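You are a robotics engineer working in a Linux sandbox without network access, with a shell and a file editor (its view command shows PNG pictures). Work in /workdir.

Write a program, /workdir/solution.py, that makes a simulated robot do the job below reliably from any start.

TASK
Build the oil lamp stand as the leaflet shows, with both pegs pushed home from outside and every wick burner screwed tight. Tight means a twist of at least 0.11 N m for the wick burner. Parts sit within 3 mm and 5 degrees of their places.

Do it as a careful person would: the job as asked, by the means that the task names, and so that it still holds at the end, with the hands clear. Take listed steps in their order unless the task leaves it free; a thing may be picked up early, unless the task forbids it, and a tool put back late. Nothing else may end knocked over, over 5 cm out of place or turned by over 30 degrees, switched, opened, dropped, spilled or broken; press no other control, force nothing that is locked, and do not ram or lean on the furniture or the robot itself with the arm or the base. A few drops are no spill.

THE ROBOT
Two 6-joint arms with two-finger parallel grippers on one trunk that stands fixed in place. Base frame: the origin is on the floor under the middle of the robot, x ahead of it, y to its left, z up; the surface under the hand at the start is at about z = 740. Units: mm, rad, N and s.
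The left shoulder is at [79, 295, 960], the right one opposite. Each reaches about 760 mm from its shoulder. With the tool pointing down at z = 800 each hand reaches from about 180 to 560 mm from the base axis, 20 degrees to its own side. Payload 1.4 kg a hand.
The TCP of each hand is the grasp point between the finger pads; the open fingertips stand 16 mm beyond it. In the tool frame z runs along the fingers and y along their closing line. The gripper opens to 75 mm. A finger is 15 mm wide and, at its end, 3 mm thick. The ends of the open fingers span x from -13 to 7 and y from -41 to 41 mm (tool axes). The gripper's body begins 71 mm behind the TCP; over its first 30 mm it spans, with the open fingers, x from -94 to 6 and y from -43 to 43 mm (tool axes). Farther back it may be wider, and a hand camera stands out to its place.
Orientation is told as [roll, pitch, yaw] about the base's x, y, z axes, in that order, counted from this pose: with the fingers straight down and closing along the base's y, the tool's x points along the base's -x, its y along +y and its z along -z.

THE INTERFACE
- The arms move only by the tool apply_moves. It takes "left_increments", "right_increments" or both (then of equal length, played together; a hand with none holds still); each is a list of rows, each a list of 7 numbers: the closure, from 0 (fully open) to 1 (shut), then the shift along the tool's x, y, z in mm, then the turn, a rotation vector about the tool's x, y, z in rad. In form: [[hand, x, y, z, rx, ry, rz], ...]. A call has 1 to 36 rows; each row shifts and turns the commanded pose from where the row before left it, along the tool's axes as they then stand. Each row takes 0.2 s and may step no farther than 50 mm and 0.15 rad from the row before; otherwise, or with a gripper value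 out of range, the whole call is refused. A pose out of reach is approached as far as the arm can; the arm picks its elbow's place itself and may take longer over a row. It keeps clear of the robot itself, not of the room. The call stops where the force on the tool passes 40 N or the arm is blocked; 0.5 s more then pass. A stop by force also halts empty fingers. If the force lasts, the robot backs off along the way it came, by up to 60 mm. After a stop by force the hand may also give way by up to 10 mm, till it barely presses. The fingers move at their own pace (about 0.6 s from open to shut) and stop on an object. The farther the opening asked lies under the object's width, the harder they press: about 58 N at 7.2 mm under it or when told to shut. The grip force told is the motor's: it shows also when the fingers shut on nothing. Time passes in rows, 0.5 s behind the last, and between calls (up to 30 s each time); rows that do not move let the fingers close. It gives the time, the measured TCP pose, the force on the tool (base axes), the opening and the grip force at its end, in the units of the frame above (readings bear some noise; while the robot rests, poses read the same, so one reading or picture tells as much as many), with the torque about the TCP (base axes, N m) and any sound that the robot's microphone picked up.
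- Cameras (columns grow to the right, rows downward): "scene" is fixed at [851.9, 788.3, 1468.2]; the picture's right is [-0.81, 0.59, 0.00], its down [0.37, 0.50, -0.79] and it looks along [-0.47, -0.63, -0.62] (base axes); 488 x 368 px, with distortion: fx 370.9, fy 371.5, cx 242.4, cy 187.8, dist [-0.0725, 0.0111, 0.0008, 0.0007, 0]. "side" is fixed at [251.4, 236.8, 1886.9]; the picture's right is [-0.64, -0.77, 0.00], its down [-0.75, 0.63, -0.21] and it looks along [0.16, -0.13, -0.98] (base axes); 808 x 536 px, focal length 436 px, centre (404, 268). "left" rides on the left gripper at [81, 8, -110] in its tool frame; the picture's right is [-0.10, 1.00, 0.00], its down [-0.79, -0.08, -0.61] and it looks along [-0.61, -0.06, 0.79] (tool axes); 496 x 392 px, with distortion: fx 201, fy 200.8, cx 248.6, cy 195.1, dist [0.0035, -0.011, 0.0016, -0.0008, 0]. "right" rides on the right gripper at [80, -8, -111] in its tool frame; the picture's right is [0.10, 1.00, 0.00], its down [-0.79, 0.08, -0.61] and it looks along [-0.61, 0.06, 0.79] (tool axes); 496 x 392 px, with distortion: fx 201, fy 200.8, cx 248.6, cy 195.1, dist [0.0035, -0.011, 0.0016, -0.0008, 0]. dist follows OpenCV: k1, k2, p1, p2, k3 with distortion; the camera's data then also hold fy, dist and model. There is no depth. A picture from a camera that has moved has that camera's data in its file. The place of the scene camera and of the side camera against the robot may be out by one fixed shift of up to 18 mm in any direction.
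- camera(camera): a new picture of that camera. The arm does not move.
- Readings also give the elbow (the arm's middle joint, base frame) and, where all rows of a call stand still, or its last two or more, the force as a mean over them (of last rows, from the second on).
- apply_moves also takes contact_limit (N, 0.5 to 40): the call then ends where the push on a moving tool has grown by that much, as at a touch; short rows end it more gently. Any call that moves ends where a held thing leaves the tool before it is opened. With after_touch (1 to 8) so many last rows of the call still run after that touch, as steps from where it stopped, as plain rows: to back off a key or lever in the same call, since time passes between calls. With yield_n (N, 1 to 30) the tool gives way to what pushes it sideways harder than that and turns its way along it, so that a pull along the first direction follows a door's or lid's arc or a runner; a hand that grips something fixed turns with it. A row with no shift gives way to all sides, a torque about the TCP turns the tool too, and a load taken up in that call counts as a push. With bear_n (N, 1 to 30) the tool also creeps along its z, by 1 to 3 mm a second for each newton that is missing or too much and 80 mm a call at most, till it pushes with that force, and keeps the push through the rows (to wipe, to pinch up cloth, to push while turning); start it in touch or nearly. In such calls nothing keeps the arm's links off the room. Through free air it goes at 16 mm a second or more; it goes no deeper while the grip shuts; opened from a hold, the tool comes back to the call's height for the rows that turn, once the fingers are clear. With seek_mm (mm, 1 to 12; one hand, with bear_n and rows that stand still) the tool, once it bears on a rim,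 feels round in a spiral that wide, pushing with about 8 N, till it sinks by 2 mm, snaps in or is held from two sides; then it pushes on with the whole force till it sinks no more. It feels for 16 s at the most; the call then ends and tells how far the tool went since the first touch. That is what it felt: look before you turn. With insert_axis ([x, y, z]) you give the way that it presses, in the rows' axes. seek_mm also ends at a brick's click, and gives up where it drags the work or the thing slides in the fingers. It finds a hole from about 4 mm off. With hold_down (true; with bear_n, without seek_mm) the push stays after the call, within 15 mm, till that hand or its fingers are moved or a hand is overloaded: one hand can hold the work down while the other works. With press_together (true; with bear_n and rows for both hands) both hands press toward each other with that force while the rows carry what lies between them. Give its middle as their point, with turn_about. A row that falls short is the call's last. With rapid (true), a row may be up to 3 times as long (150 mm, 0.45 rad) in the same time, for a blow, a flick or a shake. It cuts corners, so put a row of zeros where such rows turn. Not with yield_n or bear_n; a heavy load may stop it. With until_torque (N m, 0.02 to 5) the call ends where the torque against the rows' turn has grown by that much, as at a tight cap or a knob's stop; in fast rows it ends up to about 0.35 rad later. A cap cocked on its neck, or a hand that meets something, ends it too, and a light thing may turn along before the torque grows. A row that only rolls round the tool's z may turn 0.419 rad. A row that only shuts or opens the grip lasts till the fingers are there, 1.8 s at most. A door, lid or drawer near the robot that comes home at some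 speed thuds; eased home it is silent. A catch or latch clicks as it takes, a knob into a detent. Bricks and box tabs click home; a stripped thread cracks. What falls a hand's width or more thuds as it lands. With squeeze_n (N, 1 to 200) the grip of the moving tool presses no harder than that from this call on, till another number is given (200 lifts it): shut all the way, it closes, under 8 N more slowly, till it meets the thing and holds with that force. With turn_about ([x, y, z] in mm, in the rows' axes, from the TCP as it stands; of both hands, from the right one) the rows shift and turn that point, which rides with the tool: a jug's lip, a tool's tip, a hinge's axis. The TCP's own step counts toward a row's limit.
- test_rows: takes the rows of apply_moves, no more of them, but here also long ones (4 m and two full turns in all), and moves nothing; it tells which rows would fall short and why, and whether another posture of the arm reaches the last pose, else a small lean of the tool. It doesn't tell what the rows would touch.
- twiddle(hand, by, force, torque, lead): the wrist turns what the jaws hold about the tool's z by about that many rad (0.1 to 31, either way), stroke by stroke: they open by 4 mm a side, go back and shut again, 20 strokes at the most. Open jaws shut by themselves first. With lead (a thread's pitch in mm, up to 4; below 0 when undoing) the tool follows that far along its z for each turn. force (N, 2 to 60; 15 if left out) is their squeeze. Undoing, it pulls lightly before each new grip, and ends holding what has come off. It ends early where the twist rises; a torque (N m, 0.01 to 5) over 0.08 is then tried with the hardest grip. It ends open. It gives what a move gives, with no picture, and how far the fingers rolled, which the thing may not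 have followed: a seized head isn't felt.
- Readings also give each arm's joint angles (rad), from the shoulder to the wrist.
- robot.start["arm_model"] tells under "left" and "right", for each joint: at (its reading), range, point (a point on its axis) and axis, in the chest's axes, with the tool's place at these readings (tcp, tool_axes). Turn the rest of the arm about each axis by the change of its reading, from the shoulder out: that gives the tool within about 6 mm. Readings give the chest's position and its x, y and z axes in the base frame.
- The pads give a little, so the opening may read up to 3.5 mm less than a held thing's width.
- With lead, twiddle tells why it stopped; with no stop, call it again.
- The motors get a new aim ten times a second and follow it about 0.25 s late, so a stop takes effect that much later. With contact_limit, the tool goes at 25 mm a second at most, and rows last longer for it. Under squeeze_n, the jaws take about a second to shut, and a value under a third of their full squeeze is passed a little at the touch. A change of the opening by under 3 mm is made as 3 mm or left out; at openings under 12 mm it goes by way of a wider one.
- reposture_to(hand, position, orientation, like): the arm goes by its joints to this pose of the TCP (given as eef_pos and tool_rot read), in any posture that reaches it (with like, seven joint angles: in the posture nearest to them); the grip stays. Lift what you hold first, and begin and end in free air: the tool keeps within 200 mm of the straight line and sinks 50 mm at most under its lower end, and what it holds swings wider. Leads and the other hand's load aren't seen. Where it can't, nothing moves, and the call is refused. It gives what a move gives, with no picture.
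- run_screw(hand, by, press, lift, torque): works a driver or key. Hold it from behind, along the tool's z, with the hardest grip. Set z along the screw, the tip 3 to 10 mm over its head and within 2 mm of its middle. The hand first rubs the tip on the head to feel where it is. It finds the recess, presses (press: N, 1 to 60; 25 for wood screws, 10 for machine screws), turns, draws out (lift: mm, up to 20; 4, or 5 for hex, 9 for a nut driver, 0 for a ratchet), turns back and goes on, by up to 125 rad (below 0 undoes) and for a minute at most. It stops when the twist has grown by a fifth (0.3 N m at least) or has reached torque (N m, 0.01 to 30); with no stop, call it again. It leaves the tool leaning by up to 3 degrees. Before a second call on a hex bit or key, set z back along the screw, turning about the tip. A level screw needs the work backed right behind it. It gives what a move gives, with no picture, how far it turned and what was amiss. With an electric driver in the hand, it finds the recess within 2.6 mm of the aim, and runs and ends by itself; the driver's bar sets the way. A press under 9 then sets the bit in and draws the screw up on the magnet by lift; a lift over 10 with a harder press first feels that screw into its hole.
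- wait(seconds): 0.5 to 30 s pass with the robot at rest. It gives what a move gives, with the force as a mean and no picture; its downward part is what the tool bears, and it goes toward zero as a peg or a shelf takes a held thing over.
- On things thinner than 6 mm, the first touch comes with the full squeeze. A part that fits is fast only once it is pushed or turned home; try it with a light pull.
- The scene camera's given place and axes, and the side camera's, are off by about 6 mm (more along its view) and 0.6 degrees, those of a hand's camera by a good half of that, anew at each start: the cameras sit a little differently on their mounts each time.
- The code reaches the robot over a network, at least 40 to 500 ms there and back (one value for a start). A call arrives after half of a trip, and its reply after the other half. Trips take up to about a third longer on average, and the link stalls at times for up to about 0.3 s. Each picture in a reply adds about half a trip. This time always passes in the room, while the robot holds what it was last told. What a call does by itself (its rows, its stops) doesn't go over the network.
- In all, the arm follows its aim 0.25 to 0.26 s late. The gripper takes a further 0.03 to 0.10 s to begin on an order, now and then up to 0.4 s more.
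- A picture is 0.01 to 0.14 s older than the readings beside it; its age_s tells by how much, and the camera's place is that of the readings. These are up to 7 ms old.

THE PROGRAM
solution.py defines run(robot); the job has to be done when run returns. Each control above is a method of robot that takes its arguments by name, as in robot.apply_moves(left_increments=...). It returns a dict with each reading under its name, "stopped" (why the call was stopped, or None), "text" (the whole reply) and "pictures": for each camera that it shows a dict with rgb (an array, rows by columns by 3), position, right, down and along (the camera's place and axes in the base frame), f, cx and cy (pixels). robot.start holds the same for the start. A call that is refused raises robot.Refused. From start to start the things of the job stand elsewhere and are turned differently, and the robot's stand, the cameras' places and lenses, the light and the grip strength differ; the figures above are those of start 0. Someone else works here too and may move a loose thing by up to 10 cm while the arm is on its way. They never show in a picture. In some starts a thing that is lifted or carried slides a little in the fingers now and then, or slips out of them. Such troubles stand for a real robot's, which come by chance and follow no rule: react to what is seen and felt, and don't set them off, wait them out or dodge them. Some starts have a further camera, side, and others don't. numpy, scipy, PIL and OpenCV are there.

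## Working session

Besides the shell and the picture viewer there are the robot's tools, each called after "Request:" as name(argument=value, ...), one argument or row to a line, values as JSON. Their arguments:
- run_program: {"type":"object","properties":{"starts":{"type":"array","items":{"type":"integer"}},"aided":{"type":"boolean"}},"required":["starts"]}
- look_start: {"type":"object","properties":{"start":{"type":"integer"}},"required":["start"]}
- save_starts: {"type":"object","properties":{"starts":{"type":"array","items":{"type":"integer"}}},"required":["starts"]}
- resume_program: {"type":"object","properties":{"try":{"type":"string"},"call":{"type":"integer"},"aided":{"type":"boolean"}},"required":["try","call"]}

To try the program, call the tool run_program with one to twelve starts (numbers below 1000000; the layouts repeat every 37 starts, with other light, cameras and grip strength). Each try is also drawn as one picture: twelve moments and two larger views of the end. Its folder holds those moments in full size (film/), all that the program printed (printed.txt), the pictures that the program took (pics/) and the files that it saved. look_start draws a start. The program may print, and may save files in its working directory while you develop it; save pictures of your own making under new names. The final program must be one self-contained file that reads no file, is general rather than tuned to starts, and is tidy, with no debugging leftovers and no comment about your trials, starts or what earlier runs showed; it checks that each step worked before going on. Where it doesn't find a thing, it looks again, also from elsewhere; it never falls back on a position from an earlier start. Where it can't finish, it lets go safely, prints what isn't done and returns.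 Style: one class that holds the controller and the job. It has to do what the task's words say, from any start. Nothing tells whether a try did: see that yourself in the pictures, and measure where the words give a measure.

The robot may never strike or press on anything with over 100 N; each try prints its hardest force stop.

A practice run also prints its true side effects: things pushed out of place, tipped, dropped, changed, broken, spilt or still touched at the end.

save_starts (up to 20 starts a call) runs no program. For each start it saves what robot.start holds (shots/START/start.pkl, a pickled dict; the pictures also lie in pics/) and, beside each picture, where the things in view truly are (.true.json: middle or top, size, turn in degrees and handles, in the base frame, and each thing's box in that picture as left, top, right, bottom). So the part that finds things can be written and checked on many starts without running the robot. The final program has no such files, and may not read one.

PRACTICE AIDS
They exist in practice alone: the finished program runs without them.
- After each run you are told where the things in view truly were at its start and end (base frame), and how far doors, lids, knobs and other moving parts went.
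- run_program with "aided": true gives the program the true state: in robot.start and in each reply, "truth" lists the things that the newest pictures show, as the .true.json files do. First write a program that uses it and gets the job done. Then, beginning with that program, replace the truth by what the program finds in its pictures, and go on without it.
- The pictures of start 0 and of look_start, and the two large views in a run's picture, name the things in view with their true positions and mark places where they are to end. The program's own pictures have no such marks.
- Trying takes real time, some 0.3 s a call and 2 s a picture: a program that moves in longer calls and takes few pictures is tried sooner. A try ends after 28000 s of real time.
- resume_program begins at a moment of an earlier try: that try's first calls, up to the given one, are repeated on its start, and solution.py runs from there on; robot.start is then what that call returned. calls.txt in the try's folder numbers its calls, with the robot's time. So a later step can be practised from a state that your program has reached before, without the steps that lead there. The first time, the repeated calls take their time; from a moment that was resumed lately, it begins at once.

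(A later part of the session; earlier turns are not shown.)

View /workdir/v/m.png

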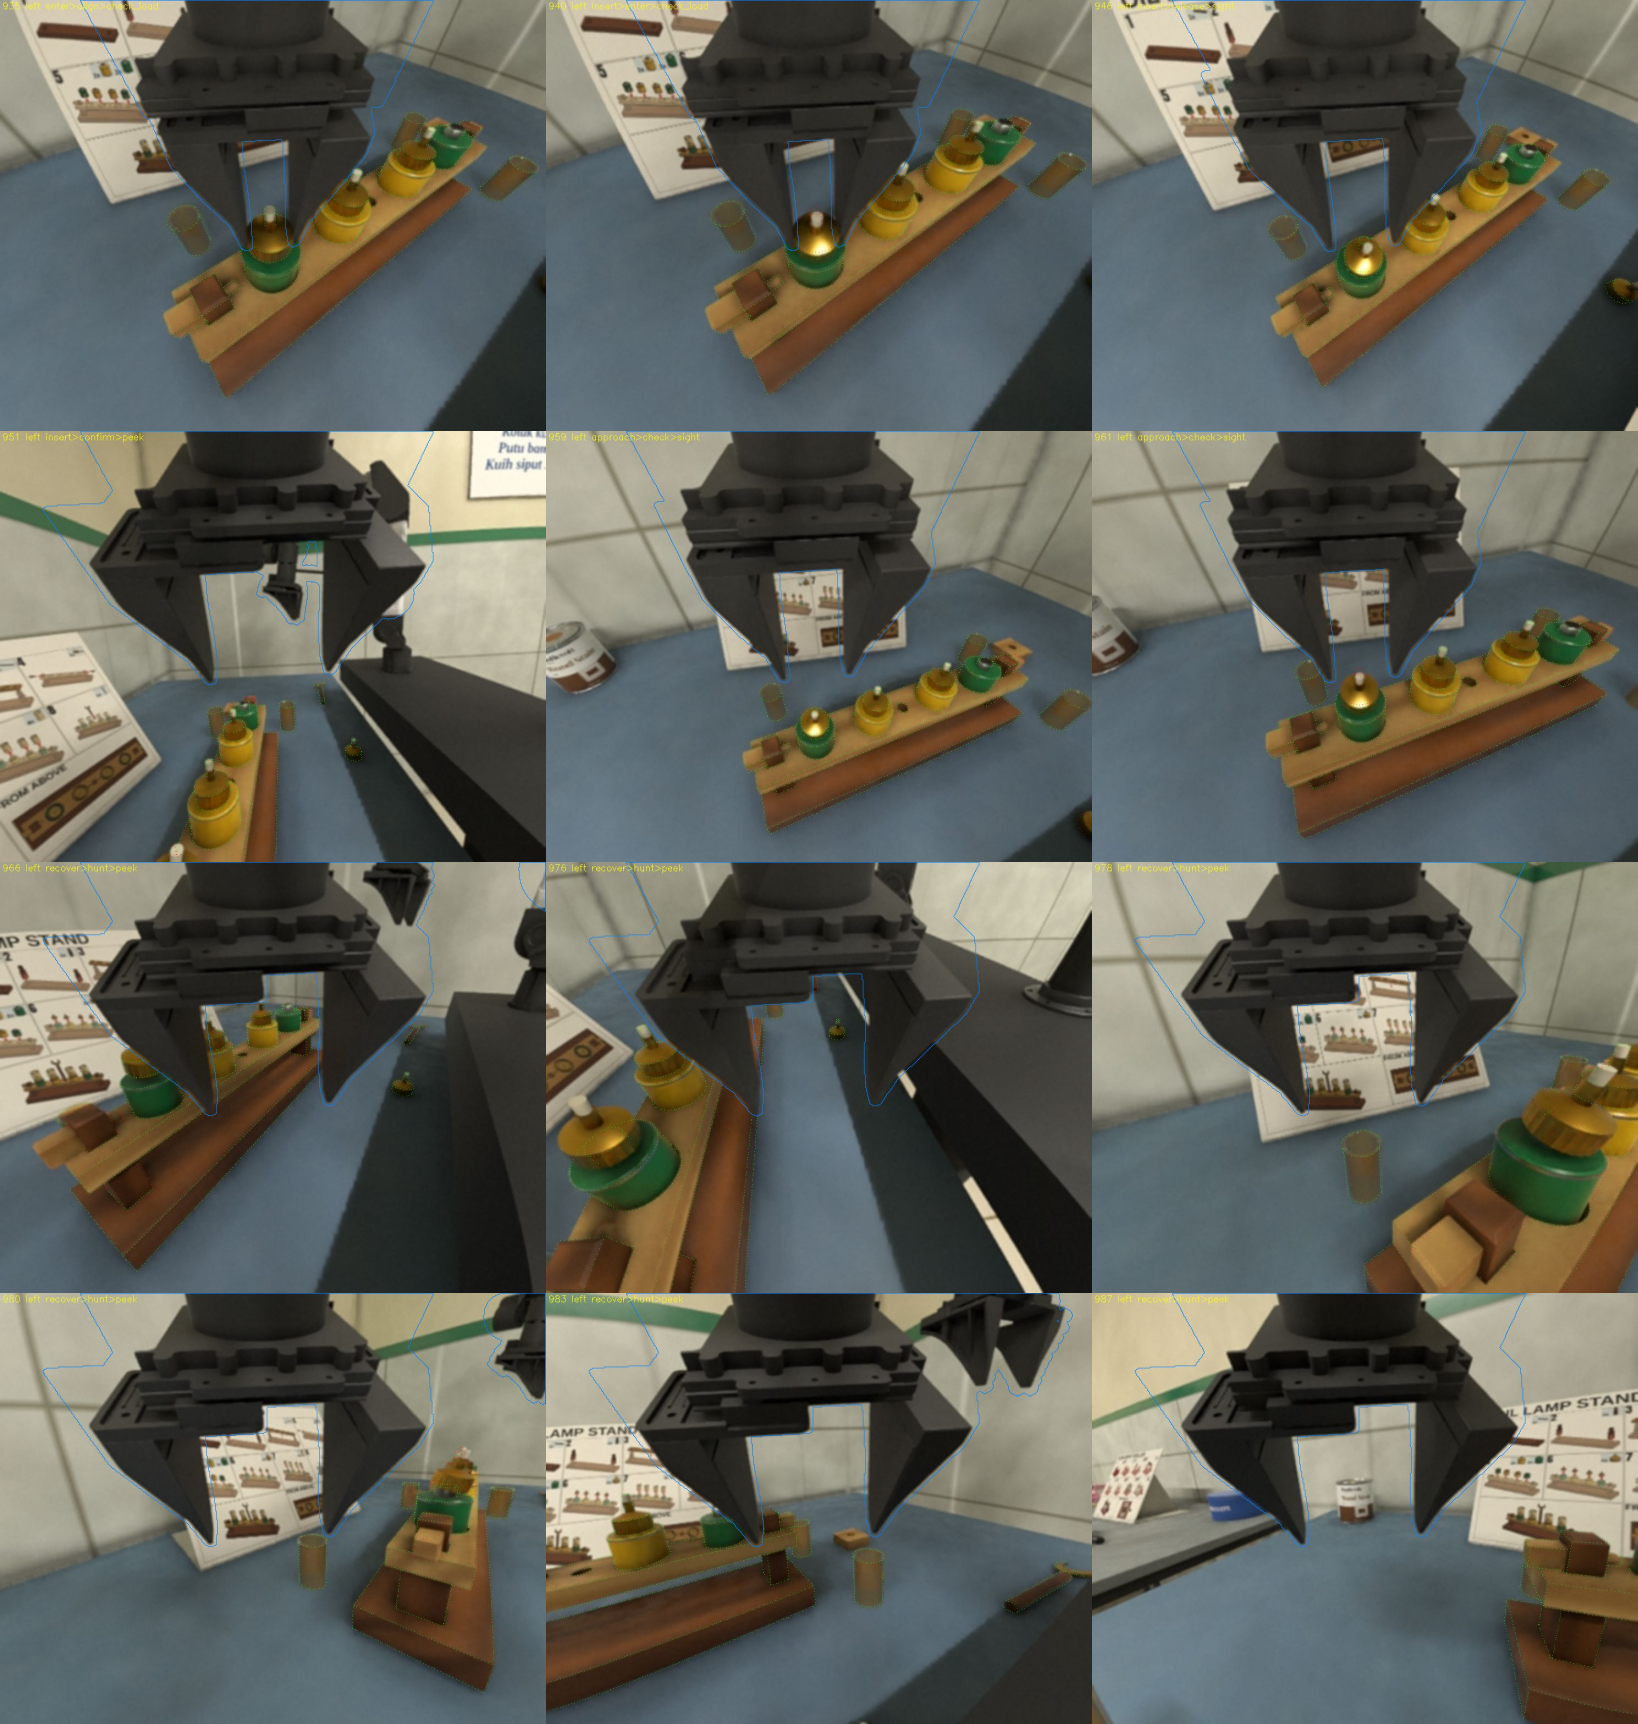

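```bash
cd /workdir && ls && wc -l src/*
```

```text
__pycache__
build.sh
crop.sh
dev
ed.py
kin0.py
m.sh
mont.py
pics
py
runs
shots
solution.py
src
st.py
start0
v
   492 src/a_geo.py
   303 src/b_see.py
   422 src/c_est.py
   242 src/d_mov.py
   415 src/e_grip.py
   512 src/f_job.py
  2386 total
```

```bash
cd /workdir && cat src/a_geo.py
```

```text
"""Builds the oil lamp stand of the leaflet with two arms and their hand cameras.

Edge models of the parts are fitted to every picture. One Kalman filter holds the
poses of all parts and the errors of both arms, so that a held part can be brought
over its seat by sight. Units are mm, rad, N and s; poses are 4 x 4 matrices.
"""
import contextlib
import itertools

import cv2
import numpy as np
from scipy import ndimage
from scipy.linalg import block_diag
from scipy.optimize import linear_sum_assignment
from scipy.sparse import csgraph
from scipy.spatial.transform import Rotation

X, Y, Z = np.eye(3)
TABLE = 740.0
CLOTH = 2.3  # what is seen of the table lies this far above what carries the parts


class Record:
    """A bundle of named values."""

    def __init__(self, **fields):
        vars(self).update(fields)


# ---------------------------------------------------------------- rigid motion

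def unit(vector):
    return vector / np.maximum(np.linalg.norm(vector, axis=-1, keepdims=True), 1e-9)


def skew(vector):
    return np.tensordot(vector, np.cross(np.eye(3)[:, None], np.eye(3)), 1).swapaxes(-1, -2)


def pose(rotation=np.eye(3), place=(0, 0, 0)):
    place = np.asarray(place, float)
    result = np.zeros(np.broadcast_shapes(rotation.shape[:-2], place.shape[:-1]) + (4, 4))
    result[..., :3, :3], result[..., :3, 3], result[..., 3, 3] = rotation, place, 1
    return result


def shift(place):
    return pose(place=place)


def spin(vector):
    vector = np.asarray(vector, float)
    angle = np.linalg.norm(vector, axis=-1)[..., None, None]
    cross = skew(unit(vector))
    return pose(np.eye(3) + np.sin(angle) * cross + (1 - np.cos(angle)) * cross @ cross)


def turns(count):
    return spin(np.arange(count)[:, None] * 2 * np.pi / count * Z)


def inverse(frame):
    back = frame[..., :3, :3].swapaxes(-1, -2)
    return pose(back, -(back @ frame[..., :3, 3:])[..., 0])


def apply(frame, points):
    return points @ frame[..., :3, :3].swapaxes(-1, -2) + frame[..., None, :3, 3]


def nudged(frame, step):
    """The frame shifted by step[:3] and turned about its own origin by step[3:]."""
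    return pose(spin(step[..., 3:])[..., :3, :3] @ frame[..., :3, :3],
                frame[..., :3, 3] + step[..., :3])


def difference(frame, origin):
    """The step that takes origin to frame."""
    turn = Rotation.from_matrix(frame[:3, :3] @ origin[:3, :3].T).as_rotvec()
    return np.r_[frame[:3, 3] - origin[:3, 3], turn]


def between(start, end):
    """Poses on the straight way from one pose to another, without the first."""
    step = difference(end, start)
    count = int(np.linalg.norm(step * [1, 1, 1, 200, 200, 200]) / 8) + 2
    return nudged(start, np.linspace(0, 1, count)[1:, None] * step)


def lever(offset):
    """Maps a step of one frame to the step of a frame that rides on it at this offset."""
    result = np.eye(6)
    result[:3, 3:] = -skew(offset)
    return result


def twice(rotation):
    return np.kron(np.eye(2), rotation)


def spread(shifted, turned):
    """A covariance from the standard deviations of a shift and of a turn."""
    return np.diag(np.r_[np.broadcast_to(shifted, 3), np.broadcast_to(turned, 3)] ** 2.0)


def shift_doubt(axis, size):
    """The covariance of a shift along one axis."""
    return np.pad(np.outer(axis, axis) * size ** 2, (0, 3))


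def turn_doubt(axis, size):
    """The covariance of a turn about one axis."""
    return np.pad(np.outer(axis, axis) * size ** 2, (3, 0))


def ramp(value, low, high):
    return np.clip((value - low) / (high - low), 0, 1)


# ---------------------------------------------------------------- the arms

DOWN = spin(np.pi * Y)
SQUARE = np.array([0, 0, 0.5, 0.5, 0.5, 0]) * np.pi  # posture in which the next two are given
PIVOTS = np.array([[0, 0, -41], [20, 0, 0], [20, 0, 264], [265, 0, 324], [265, 0, 250],
                   [265, 0, 214.7]])
TOOL = shift([221, 0, 83.7]) @ DOWN
LOWEST = np.array([-2.583, -1.536, 0.035, -1.536, 0.035, -2.059])
HIGHEST = np.array([3.019, 2.059, 3.054, 1.536, 3.107, 2.059])
STIFFNESS = np.array([80, 80, 80, 10, 10, 10]) * 1e3  # N mm for one radian
STICTION = np.array([6, 20, 18, 14, 10, 11]) * 1e-3  # lag that friction leaves in each joint
SWEEP = np.array([450, 450, 400, 250, 200, 130])  # about how far the hand goes for one radian
OPENING = 75.0


def shoulder(side):
    return np.array([60.0, 300.0 * side, 960.0])


def joint_axes(side):
    return np.array([-side * Z, Y, Y, Y, side * X, side * Z])


def links(side, joints):
    """How each of the six links is displaced from the square posture."""
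    turns = shift(PIVOTS) @ spin((joints - SQUARE)[..., None] * joint_axes(side)) @ shift(-PIVOTS)
    frames = [shift(shoulder(side))]
    for index in range(6):
        frames.append(frames[-1] @ turns[..., index, :, :])
    return np.stack(frames[1:], -3)


def forward(side, joints):
    return links(side, joints)[..., 5, :, :] @ TOOL


def jacobian(side, joints):
    frames = links(side, joints)
    axes = (frames[..., :3, :3] @ joint_axes(side)[..., None])[..., 0]
    reach = (frames[..., 5:, :, :] @ TOOL)[..., :3, 3] - apply(frames, PIVOTS[:, None])[..., 0, :]
    return np.concatenate([np.cross(axes, reach), axes], -1).swapaxes(-1, -2)


def backward(side, tool):
    """Joint angles for tool poses; NaN where the arm is too short."""
    wrist = apply(tool, np.array([[-44, 0, -166.3]]))[..., 0, :] - shoulder(side)
    swing = np.arctan2(wrist[..., 1], wrist[..., 0])
    hand = spin(-swing[..., None] * Z) @ tool @ DOWN
    pitch = np.arctan2(hand[..., 0, 2], hand[..., 2, 2])
    out = np.hypot(wrist[..., 0], wrist[..., 1]) - 20 + 74 * np.sin(pitch)
    up = wrist[..., 2] + 74 * np.cos(pitch)
    upper, fore = 264.0, np.hypot(245, 60)
    cosine = (out ** 2 + up ** 2 - upper ** 2 - fore ** 2) / (2 * upper * fore)
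    bend = np.arccos(np.where(np.abs(cosine) < 1, cosine, np.nan))
    lift = np.arctan2(out, up) - np.arctan2(fore * np.sin(bend), upper + fore * np.cos(bend))
    elbow = bend + np.arctan2(60, 245)
    return np.stack([-side * swing, lift, elbow, pitch - lift - elbow + np.pi,
                     np.pi / 2 - side * np.arcsin(np.clip(hand[..., 1, 2], -1, 1)),
                     side * np.arctan2(hand[..., 1, 0], hand[..., 1, 1])], -1)


def sag(joints):
    """The lever of the hand's weight about each joint, in units of half a metre."""
    _, lift, elbow, wrist, roll, _ = np.moveaxis(joints, -1, 0)
    pitch = lift + elbow + wrist - np.pi
    hand = (74 + 66 * np.sin(roll)) * np.sin(pitch)
    fore = hand - 245 * np.sin(lift + elbow) + 60 * np.cos(lift + elbow)
    return np.stack([0 * lift, fore - 264 * np.sin(lift), fore, hand,
                     -66 * np.cos(pitch) * np.cos(roll), 0 * lift], -1) / 500


def aimed(place, heading, tilt):
    """A tool pose that closes level, faces the heading and leans forward by the tilt."""
    heading, tilt = np.asarray(heading, float), np.asarray(tilt, float)
    return shift(place) @ spin(heading[..., None] * Z) @ spin(-tilt[..., None] * Y) @ DOWN


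def rows_between(tools):
    """The shifts and turns, in the tool's axes, from each of these poses to the next."""
    steps = inverse(tools[:-1]) @ tools[1:]
    return np.column_stack([steps[:, :3, 3], Rotation.from_matrix(steps[:, :3, :3]).as_rotvec()])


# ---------------------------------------------------------------- shapes

OUTLINE, RIM, CREASE, SHEET = range(4)


def edge_rows(points, along, first, second, sort):
    """Samples of an edge: place, direction, the normals of its two faces, and its sort."""
    return np.column_stack([*(np.broadcast_to(part, points.shape)
                              for part in (points, along, first, second)),
                            np.full(len(points), sort)])


def line(start, end, first, second, sort=OUTLINE):
    start, end = np.asarray(start, float), np.asarray(end, float)
    length = np.linalg.norm(end - start)
    points = start + np.linspace(1, length - 1, max(2, int(length / 2)))[:, None] * unit(end - start)
    return Record(edges=edge_rows(points, unit(end - start), first, second, sort))


def ring(centre, radius, normal, sort=OUTLINE, arc=(0, 2 * np.pi), slope=0.0):
    count = int(max(16, radius * (arc[1] - arc[0]) / 2))
    first = X if abs(normal[2]) > 0.5 else Z
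    angles = np.linspace(*arc, count, endpoint=False)[:, None]
    out = np.cos(angles) * first + np.sin(angles) * np.cross(normal, first)
    return Record(edges=edge_rows(centre + radius * out, np.cross(normal, out),
                                  unit(normal + slope * out), out * np.sign(radius), sort))


def block(length, width, low, high, foot=True):
    half, centre = np.array([length, width, high - low]) / 2, (low + high) / 2 * Z
    edges = []
    for along, first, second in ((X, Y, Z), (Y, X, Z), (Z, X, Y)):
        for one, two in itertools.product((first, -first), (second, -second)):
            middle = centre + half * (one + two)
            if foot or two[2] >= 0:
                edges.append(line(middle - half * along, middle + half * along, one, two).edges)
    return Record(edges=np.concatenate(edges), solid=np.r_[centre, half, 0],
                  hulls=[centre + half * np.array(list(itertools.product((-1, 1), repeat=3)))])


def drum(radius, low, high, foot=True, slope=0.0, waist=0.0, bevel=0.0):
    rings = [ring(high * Z, radius, Z, slope=slope)] + [ring((low + bevel) * Z, radius, -Z)] * foot
    return Record(edges=np.concatenate([each.edges for each in rings]), wall=(radius - waist, low + bevel, high),
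                  solid=np.r_[(low + high) / 2 * Z, radius, radius, (high - low) / 2, 1],
                  hulls=[apply(turns(12), np.array([[radius, 0, low], [radius, 0, high]])).reshape(-1, 3)])


def slot(centre, length, width):
    half = np.array([length, width, 0]) / 2
    sides = [line(centre + half * (out - along), centre + half * (out + along), Z, out, RIM)
             for out, along in ((X, Y), (-X, Y), (Y, X), (-Y, X))]
    return Record(edges=np.concatenate([each.edges for each in sides]))


def crescent(half=2.0):
    arcs = [ring(height * Z + half * face, radius, face, arc=arc) for face in (Y, -Y)
            for height, radius, arc in ((161.5, 22, (0.9, 5.4)), (169, -16.5, (-1.9, 1.9)))]
    corners = np.array([arc.edges[np.linspace(0, len(arc.edges) - 1, 7).astype(int), :3] for arc in arcs[:2]])
    slices = [corners[:, at:at + 2].reshape(4, 3) for at in range(6)]
    return Record(edges=np.concatenate([each.edges for each in arcs]), solid=np.r_[158 * Z, 22, half, 19, 0],
                  hulls=[np.concatenate([each, each * [1, -1, 1]]) for each in slices])


def shape(colour, *pieces):
    edges = np.concatenate([piece.edges for piece in pieces])
    solids = np.array([piece.solid for piece in pieces if hasattr(piece, "solid")])
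    cells = np.floor(edges[:, :3] / 6)
    return Record(colour=colour, edges=edges, solids=solids,
                  hulls=[hull for piece in pieces for hull in getattr(piece, "hulls", [])],
                  walls=[piece.wall for piece in pieces if hasattr(piece, "wall")],
                  skin=edges[np.unique(cells, axis=0, return_index=True)[1], :3])


POST_AT = 178.0
LAMPS_AT = {-125.0: "green", -48.0: "yellow", 48.0: "yellow", 125.0: "green"}
LAMP = drum(22, 0, 41.5, bevel=3), drum(9, 41.5, 52, foot=False)
SHAPES = {
    "base": shape("walnut", block(420, 100, 0, 30),
                  *(slot(x * X + 30 * Z, 24.8, 36.6) for x in (-POST_AT, POST_AT))),
    "rail": shape("beech", block(404, 56, 0, 18), ring(18 * Z, 7.2, Z, RIM),
                  *(slot(x * X + 18 * Z, 20.8, 22.8) for x in (-POST_AT, POST_AT)),
                  *(ring(x * X + 18 * Z, 22.8, Z, RIM) for x in LAMPS_AT)),
    "post": shape("walnut", block(24, 36, 0, 70), block(20, 22, 70, 112, foot=False),
                  *(ring(10 * out + 96.3 * Z, 4.2, out, RIM) for out in (X, -X))),
    "peg": shape("beech", drum(4, 0, 30), block(16, 16, 30, 52)),
    "green": shape("green", *LAMP),
    "yellow": shape("yellow", *LAMP),
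    "burner": shape("yellow", drum(15, 0, 13.6, slope=0.3), drum(3.2, 20, 35, foot=False)),
    "chimney": shape("glass", drum(19, 0, 62.3, waist=1.3)),
    "finial": shape("warm", drum(7, 0, 128), crescent()),
}

ROUND = ("green", "yellow", "burner", "chimney")
COUNTS = {"base": 1, "rail": 1, "post": 2, "finial": 1, "green": 2, "yellow": 2, "burner": 4, "peg": 2,
          "chimney": 4}

# One finger in the tool frame, with y counted from its gripping face.
FINGER = np.array([[-75, 0, -60], [-34.9, 1, -20.6], [-19.2, 0, -2.2], [-7.9, -0.4, 9.2],
                   [6, -0.4, 10.3], [6, 2.1, 9.8], [6, 6.4, -15.2], [5.8, 15.6, -36.3],
                   [7, 22.9, -57.7], [7.3, 22.6, -68.1], [-4, 19, -82], [-50, 19, -85]])


def on_fingers(points, gap):
    return [(points + gap / 2 * Y) * [1, side, 1] for side in (1, -1)]


def finger_shape(gap):
    edges = []
    for side, corners in zip((1, -1), on_fingers(FINGER, gap)):
        for index, out in ((1, -Y), (2, -Y), (4, Z), (5, Y), (6, Y), (7, Y), (8, Y)):
            edges.append(line(corners[index], corners[index + 1], X, out * [1, side, 1], SHEET))
    return shape("black", *edges)


def finger_skin():
    """Points on the surface of one finger, as centres and radii."""
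    heights, rear, thick = np.array([[14.5, 6, -3, -11, -20, -30, -40, -51, -63],
                                     [-9, -15, -23, -31, -40, -52, -66, -96, -96],
                                     [3, 3.5, 4.5, 7, 11, 15, 20, 25, 25]])
    return np.array([(x, y, z, 0) for z, back, wide in zip(heights, rear, thick)
                     for x in np.linspace(6, back, 2 + int(-back / 14)) for y in (0, wide)])


FINGER_SKIN = finger_skin()
# Balls that enclose the hand (tool frame) and the links (square posture): centre and radius.
HAND_BALLS = np.array([*itertools.product((-86, -66, -46, -26, -6), (-32, -11, 11, 32), [-75], [13]),
                       *itertools.product([-44], [0], (-100, -125, -150, -175), [32]),
                       *itertools.product((-4, 12, 28, 44, 60), [0], [-118], [11]),
                       (-82, 0, -96, 19), (79, -8, -116, 18), (79, 8, -116, 18)])
LINK_BALLS = {1: np.array([[20, 0, 90, 50], [20, 0, 180, 50], [20, 0, 264, 55]]),
              2: np.array([[75, 0, 324, 45], [140, 0, 324, 42], [205, 0, 324, 42]]),
              3: np.array([[265, 0, 324, 45], [265, 0, 270, 42], [335, 0, 250, 48]])}
SHELF = shape("black", block(328, 854, 791, 860)), np.eye(4)
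TRUNK = [SHELF] + [(shape("black", drum(75, -100, -20)), shift(shoulder(side))) for side in (1, -1)]


def solids_of(bodies):
    """The boxes and cylinders of (shape, pose) pairs, ready for ray and distance tests."""
    rows = [(frame, solid) for form, frame in bodies for solid in form.solids]
    frames = np.array([frame for frame, _ in rows]).reshape(-1, 4, 4)
    sizes = np.array([solid for _, solid in rows]).reshape(-1, 7)
    return Record(into=shift(-sizes[:, :3]) @ inverse(frames), half=sizes[:, None, 3:6],
                  round=sizes[:, 6] > 0)


def distance(points, solids):
    """Signed distance of each point from the nearest solid."""
    nearest, columns = np.full(len(points), 1e3, np.float32), np.ascontiguousarray(points.T, np.float32)
    for into, half, is_round in zip(np.float32(solids.into), np.float32(solids.half[:, 0]), solids.round):
        x, y, z = np.abs(into[:3, :3] @ columns + into[:3, 3:])
        x, y = (np.sqrt(x * x + y * y) - half[0], np.float32(-1e3)) if is_round else (x - half[0], y - half[1])
        z = z - half[2]
        outside = np.sqrt(np.maximum(x, 0) ** 2 + np.maximum(y, 0) ** 2 + np.maximum(z, 0) ** 2)
        nearest = np.minimum(nearest, outside + np.minimum(np.maximum(np.maximum(x, y), z), 0))
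    return nearest


def hidden(points, eye, solids):
    """Which points have a solid between them and the eye."""
    start = apply(solids.into, points)
    way = apply(solids.into, eye[None]) - start + 1e-9
    half = solids.half - 0.4
    one, two = (-half - start) / way, (half - start) / way
    enter, leave = np.minimum(one, two).max(-1), np.maximum(one, two).min(-1)
    flat = (way[..., :2] ** 2).sum(-1)
    middle = -(start[..., :2] * way[..., :2]).sum(-1) / flat
    chord = np.sqrt(np.maximum(
        middle ** 2 - ((start[..., :2] ** 2).sum(-1) - half[..., 0] ** 2) / flat, 0))
    chord[~solids.round] = np.inf
    enter, leave = np.maximum(enter, middle - chord), np.minimum(leave, middle + chord)
    return ((leave > np.maximum(enter, 0)) & (enter < 1)).any(0)


def visible_edges(form, eye):
    """Rows of place, direction, outward normal and sort for an eye in the shape's frame."""
    rows = form.edges
    sight = unit(eye - rows[:, :3])
    first, second = (sight * rows[:, 6:9]).sum(1), (sight * rows[:, 9:12]).sum(1)
    sort = rows[:, 12].copy()
    out = rows[:, 9:12] * np.where(sort == RIM, -1, 1)[:, None]
    out += rows[:, 6:9] * (sort == OUTLINE)[:, None]
    keep = np.where(sort == RIM, first > 0.15, (np.maximum(first, second) > 0.02) | (sort == SHEET))
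    crease = (sort == OUTLINE) & (first > 0) & (second > 0)
    keep &= ~(crease & (np.minimum(first, second) < 0.12))
    sort[crease], sort[sort == SHEET] = CREASE, OUTLINE
    result = [np.column_stack([rows[:, :6], out, sort])[keep]]
    for (radius, low, high), side in itertools.product(form.walls, (1, -1)):
        if np.hypot(*eye[:2]) > 1.2 * radius:
            angle = np.arctan2(eye[1], eye[0]) + side * np.arccos(radius / np.hypot(*eye[:2]))
            out = np.cos(angle) * X + np.sin(angle) * Y
            points = radius * out + np.arange(low + 1, high - 0.5, 2)[:, None] * Z
            result.append(np.column_stack([points, np.tile(np.r_[Z, out, OUTLINE], (len(points), 1))]))
    return np.concatenate(result)


# ---------------------------------------------------------------- grips

PINCH = np.array([-1, 0, 8])  # the point of the tool that takes hold
TILTS = np.radians([*range(-180, 180, 10), 45, 53, 56, 65])  # finer where the arm is stretched far


def hand_balls(gap):
    fingers = [np.column_stack([points, FINGER_SKIN[:, 3]]) for points in on_fingers(FINGER_SKIN[:, :3], gap)]
    return np.concatenate([*fingers, HAND_BALLS])


def grips(kind, *families):
    """Tool poses that fit on a part, from rows of the closing line's frame, width, place and cost."""
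    result, part = [], solids_of([(SHAPES[kind], np.eye(4))])
    for (turn, width, place, cost), tilt in itertools.product(families, TILTS):
        frame = shift(place) @ spin(np.radians(turn)) @ aimed((0, 0, 0), 0, tilt) @ shift(-PINCH)
        shut, wide = hand_balls(width + 1.5), hand_balls(min(width + 10, OPENING))
        balls = np.concatenate([shut, *(wide + [0, 0, -back, 2] for back in (0, 10, 20, 30))])
        if (distance(apply(frame, balls[:, :3]), part) > balls[:, 3]).all():
            result.append(Record(frame=frame, width=width, cost=cost))
    return result


def pushes():
    """Tool poses in which the shut fingers touch the end of a peg, with their tips or with one's back."""
    result, peg, balls = [], solids_of([(SHAPES["peg"], np.eye(4))]), hand_balls(0)
    tips = [(aimed(52 * Z, 0, np.radians(tilt)) @ shift([-4 * np.sign(tilt), 0, -12]), abs(abs(tilt) - 60) / 30)
            for tilt in range(-90, 91, 15)]
    backs = [(shift(52 * Z) @ turn @ spin(side * np.radians(82) * X) @ DOWN @ shift([1.5, 0, -8]), 2.5)
             for side in (1, -1) for turn in turns(24)[:6]]
    for frame, cost in tips + backs:
        while (distance(apply(frame, balls[:, :3]), peg) < balls[:, 3]).any():
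            frame = shift(0.5 * Z) @ frame
        result.append(Record(frame=frame, width=0, cost=cost))
    return result


GRIPS = {kind: grips(kind, *families) for kind, families in {
    "rail": [(heading * Z, 56, [-x, 0, 11], heading / 90 + (145 - x) / 50)
             for heading in (0, 180) for x in (145, 120, 95)],
    "post": [(0 * Z, 36, 48 * Z, 0), (90 * Z, 24, 48 * Z, 0),
             (0 * Z, 22, 88 * Z, 0.6), (90 * Z, 20, 88 * Z, 0.6)],
    "peg": [(0 * Z, 16, [x, 0, z], abs(x) / 5 + (z - 42) / 10) for x in (-3.5, -1.5, 1.5, 3.5) for z in (42, 47)]
           + [(turn * X, 52, [0, 2.5, 26], 3) for turn in (90, -90)],
    "green": [(0 * Z, 44, 24 * Z, 0), (0 * Z, 44, 32 * Z, 0.4), (0 * Z, 44, 40 * Z, 1.5), (0 * Z, 18, 54.2 * Z, 4)],
    "burner": [(0 * Z, 30, 10 * Z, 0), (0 * Z, 30, 12.5 * Z, 0.5)],
    "chimney": [(0 * Z, 38, 34 * Z, 0), (0 * Z, 38, 48 * Z, 0.4), (0 * Z, 38, 57 * Z, 1.5)],
    "finial": [(heading * Z, 14, z * Z, abs(z - 90) / 60) for heading in range(0, 180, 15) for z in (65, 90, 112)],
}.items()}
GRIPS["yellow"], GRIPS["push"] = GRIPS["green"], pushes()
# Far from the robot, the rail is taken by the wood between two of its recesses.
GRIPS["rail"] += [Record(frame=aimed([-86.5, 0, 17], heading, np.radians(tilt)) @ shift(-PINCH), width=32, cost=4)
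                  for heading in (-np.pi / 2, np.pi / 2) for tilt in (15, 25, 35)]
SYMMETRIES = {kind: turns(24 if kind in ROUND else 4 if kind in ("peg", "push") else 2)
              for kind in {*SHAPES, *GRIPS}}


def rests(kind):
    """The ways in which a part can stand or lie on a level top, about its middle."""
    lying = {"post": [(12, 0), (18, 90)], "peg": [(8, 0)], "green": [(22, 0)], "yellow": [(22, 0)],
             "burner": [(15, 0)], "chimney": [(19, 0)], "finial": [(7, 90)]}.get(kind, [])
    middle = SHAPES[kind].skin[:, 2].max() / 2
    poses = [shift(52 * Z) @ spin(np.pi * X) if kind == "peg" else np.eye(4)]
    poses += [shift(height * Z) @ spin(np.pi / 2 * Y) @ spin(np.radians(roll) * Z) @ shift(-middle * Z)
              for height, roll in lying]
    upright = turns(24)[:1 if kind in ROUND else 24 // len(SYMMETRIES[kind])]
    return [upright @ poses[0]] + [turns(16) @ each for each in poses[1:]]


RESTS = {kind: rests(kind) for kind in SHAPES}


def leaflet():
    """The seats of the parts, step by step.

    A seat is a frame on an earlier seat. A part that comes along the seat's z enters it
    at the height "rim", and the hand that brings it leaves it at the height "short".
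    A seat yields to a touch by "give", and leaves its part so much "play" sideways.
    """
    def seat(kind, on, frame, rim, short=0.0, give=0.0, play=0.4):
        return Record(kind=kind, on=on, frame=frame, rim=rim, short=short, give=give, play=play,
                      thing=None, done=False, tries=0, turned=0.0, beyond=0.0)

    base = seat("base", None, np.eye(4), 0)
    posts = [seat("post", base, shift([end * POST_AT, 0, 8]), 22) for end in (-1, 1)]
    rail = seat("rail", base, shift(78 * Z), 42)
    pegs = [seat("peg", post, shift([-20 * end, 0, 96.3]) @ spin(end * np.pi / 2 * Y), 30, 12, 8)
            for end, post in zip((-1, 1), posts)]
    lamps = [seat(colour, rail, shift([x, 0, 6]), 12) for x, colour in LAMPS_AT.items()]
    return [[base], posts, [rail], pegs, lamps,
            [seat("burner", lamp, shift(42.3 * Z), 9.7, 6.2) for lamp in lamps],
            [seat("chimney", lamp, shift(42 * Z), 14, play=2) for lamp in lamps],
            [seat("finial", rail, shift(6 * Z), 12)]]
```

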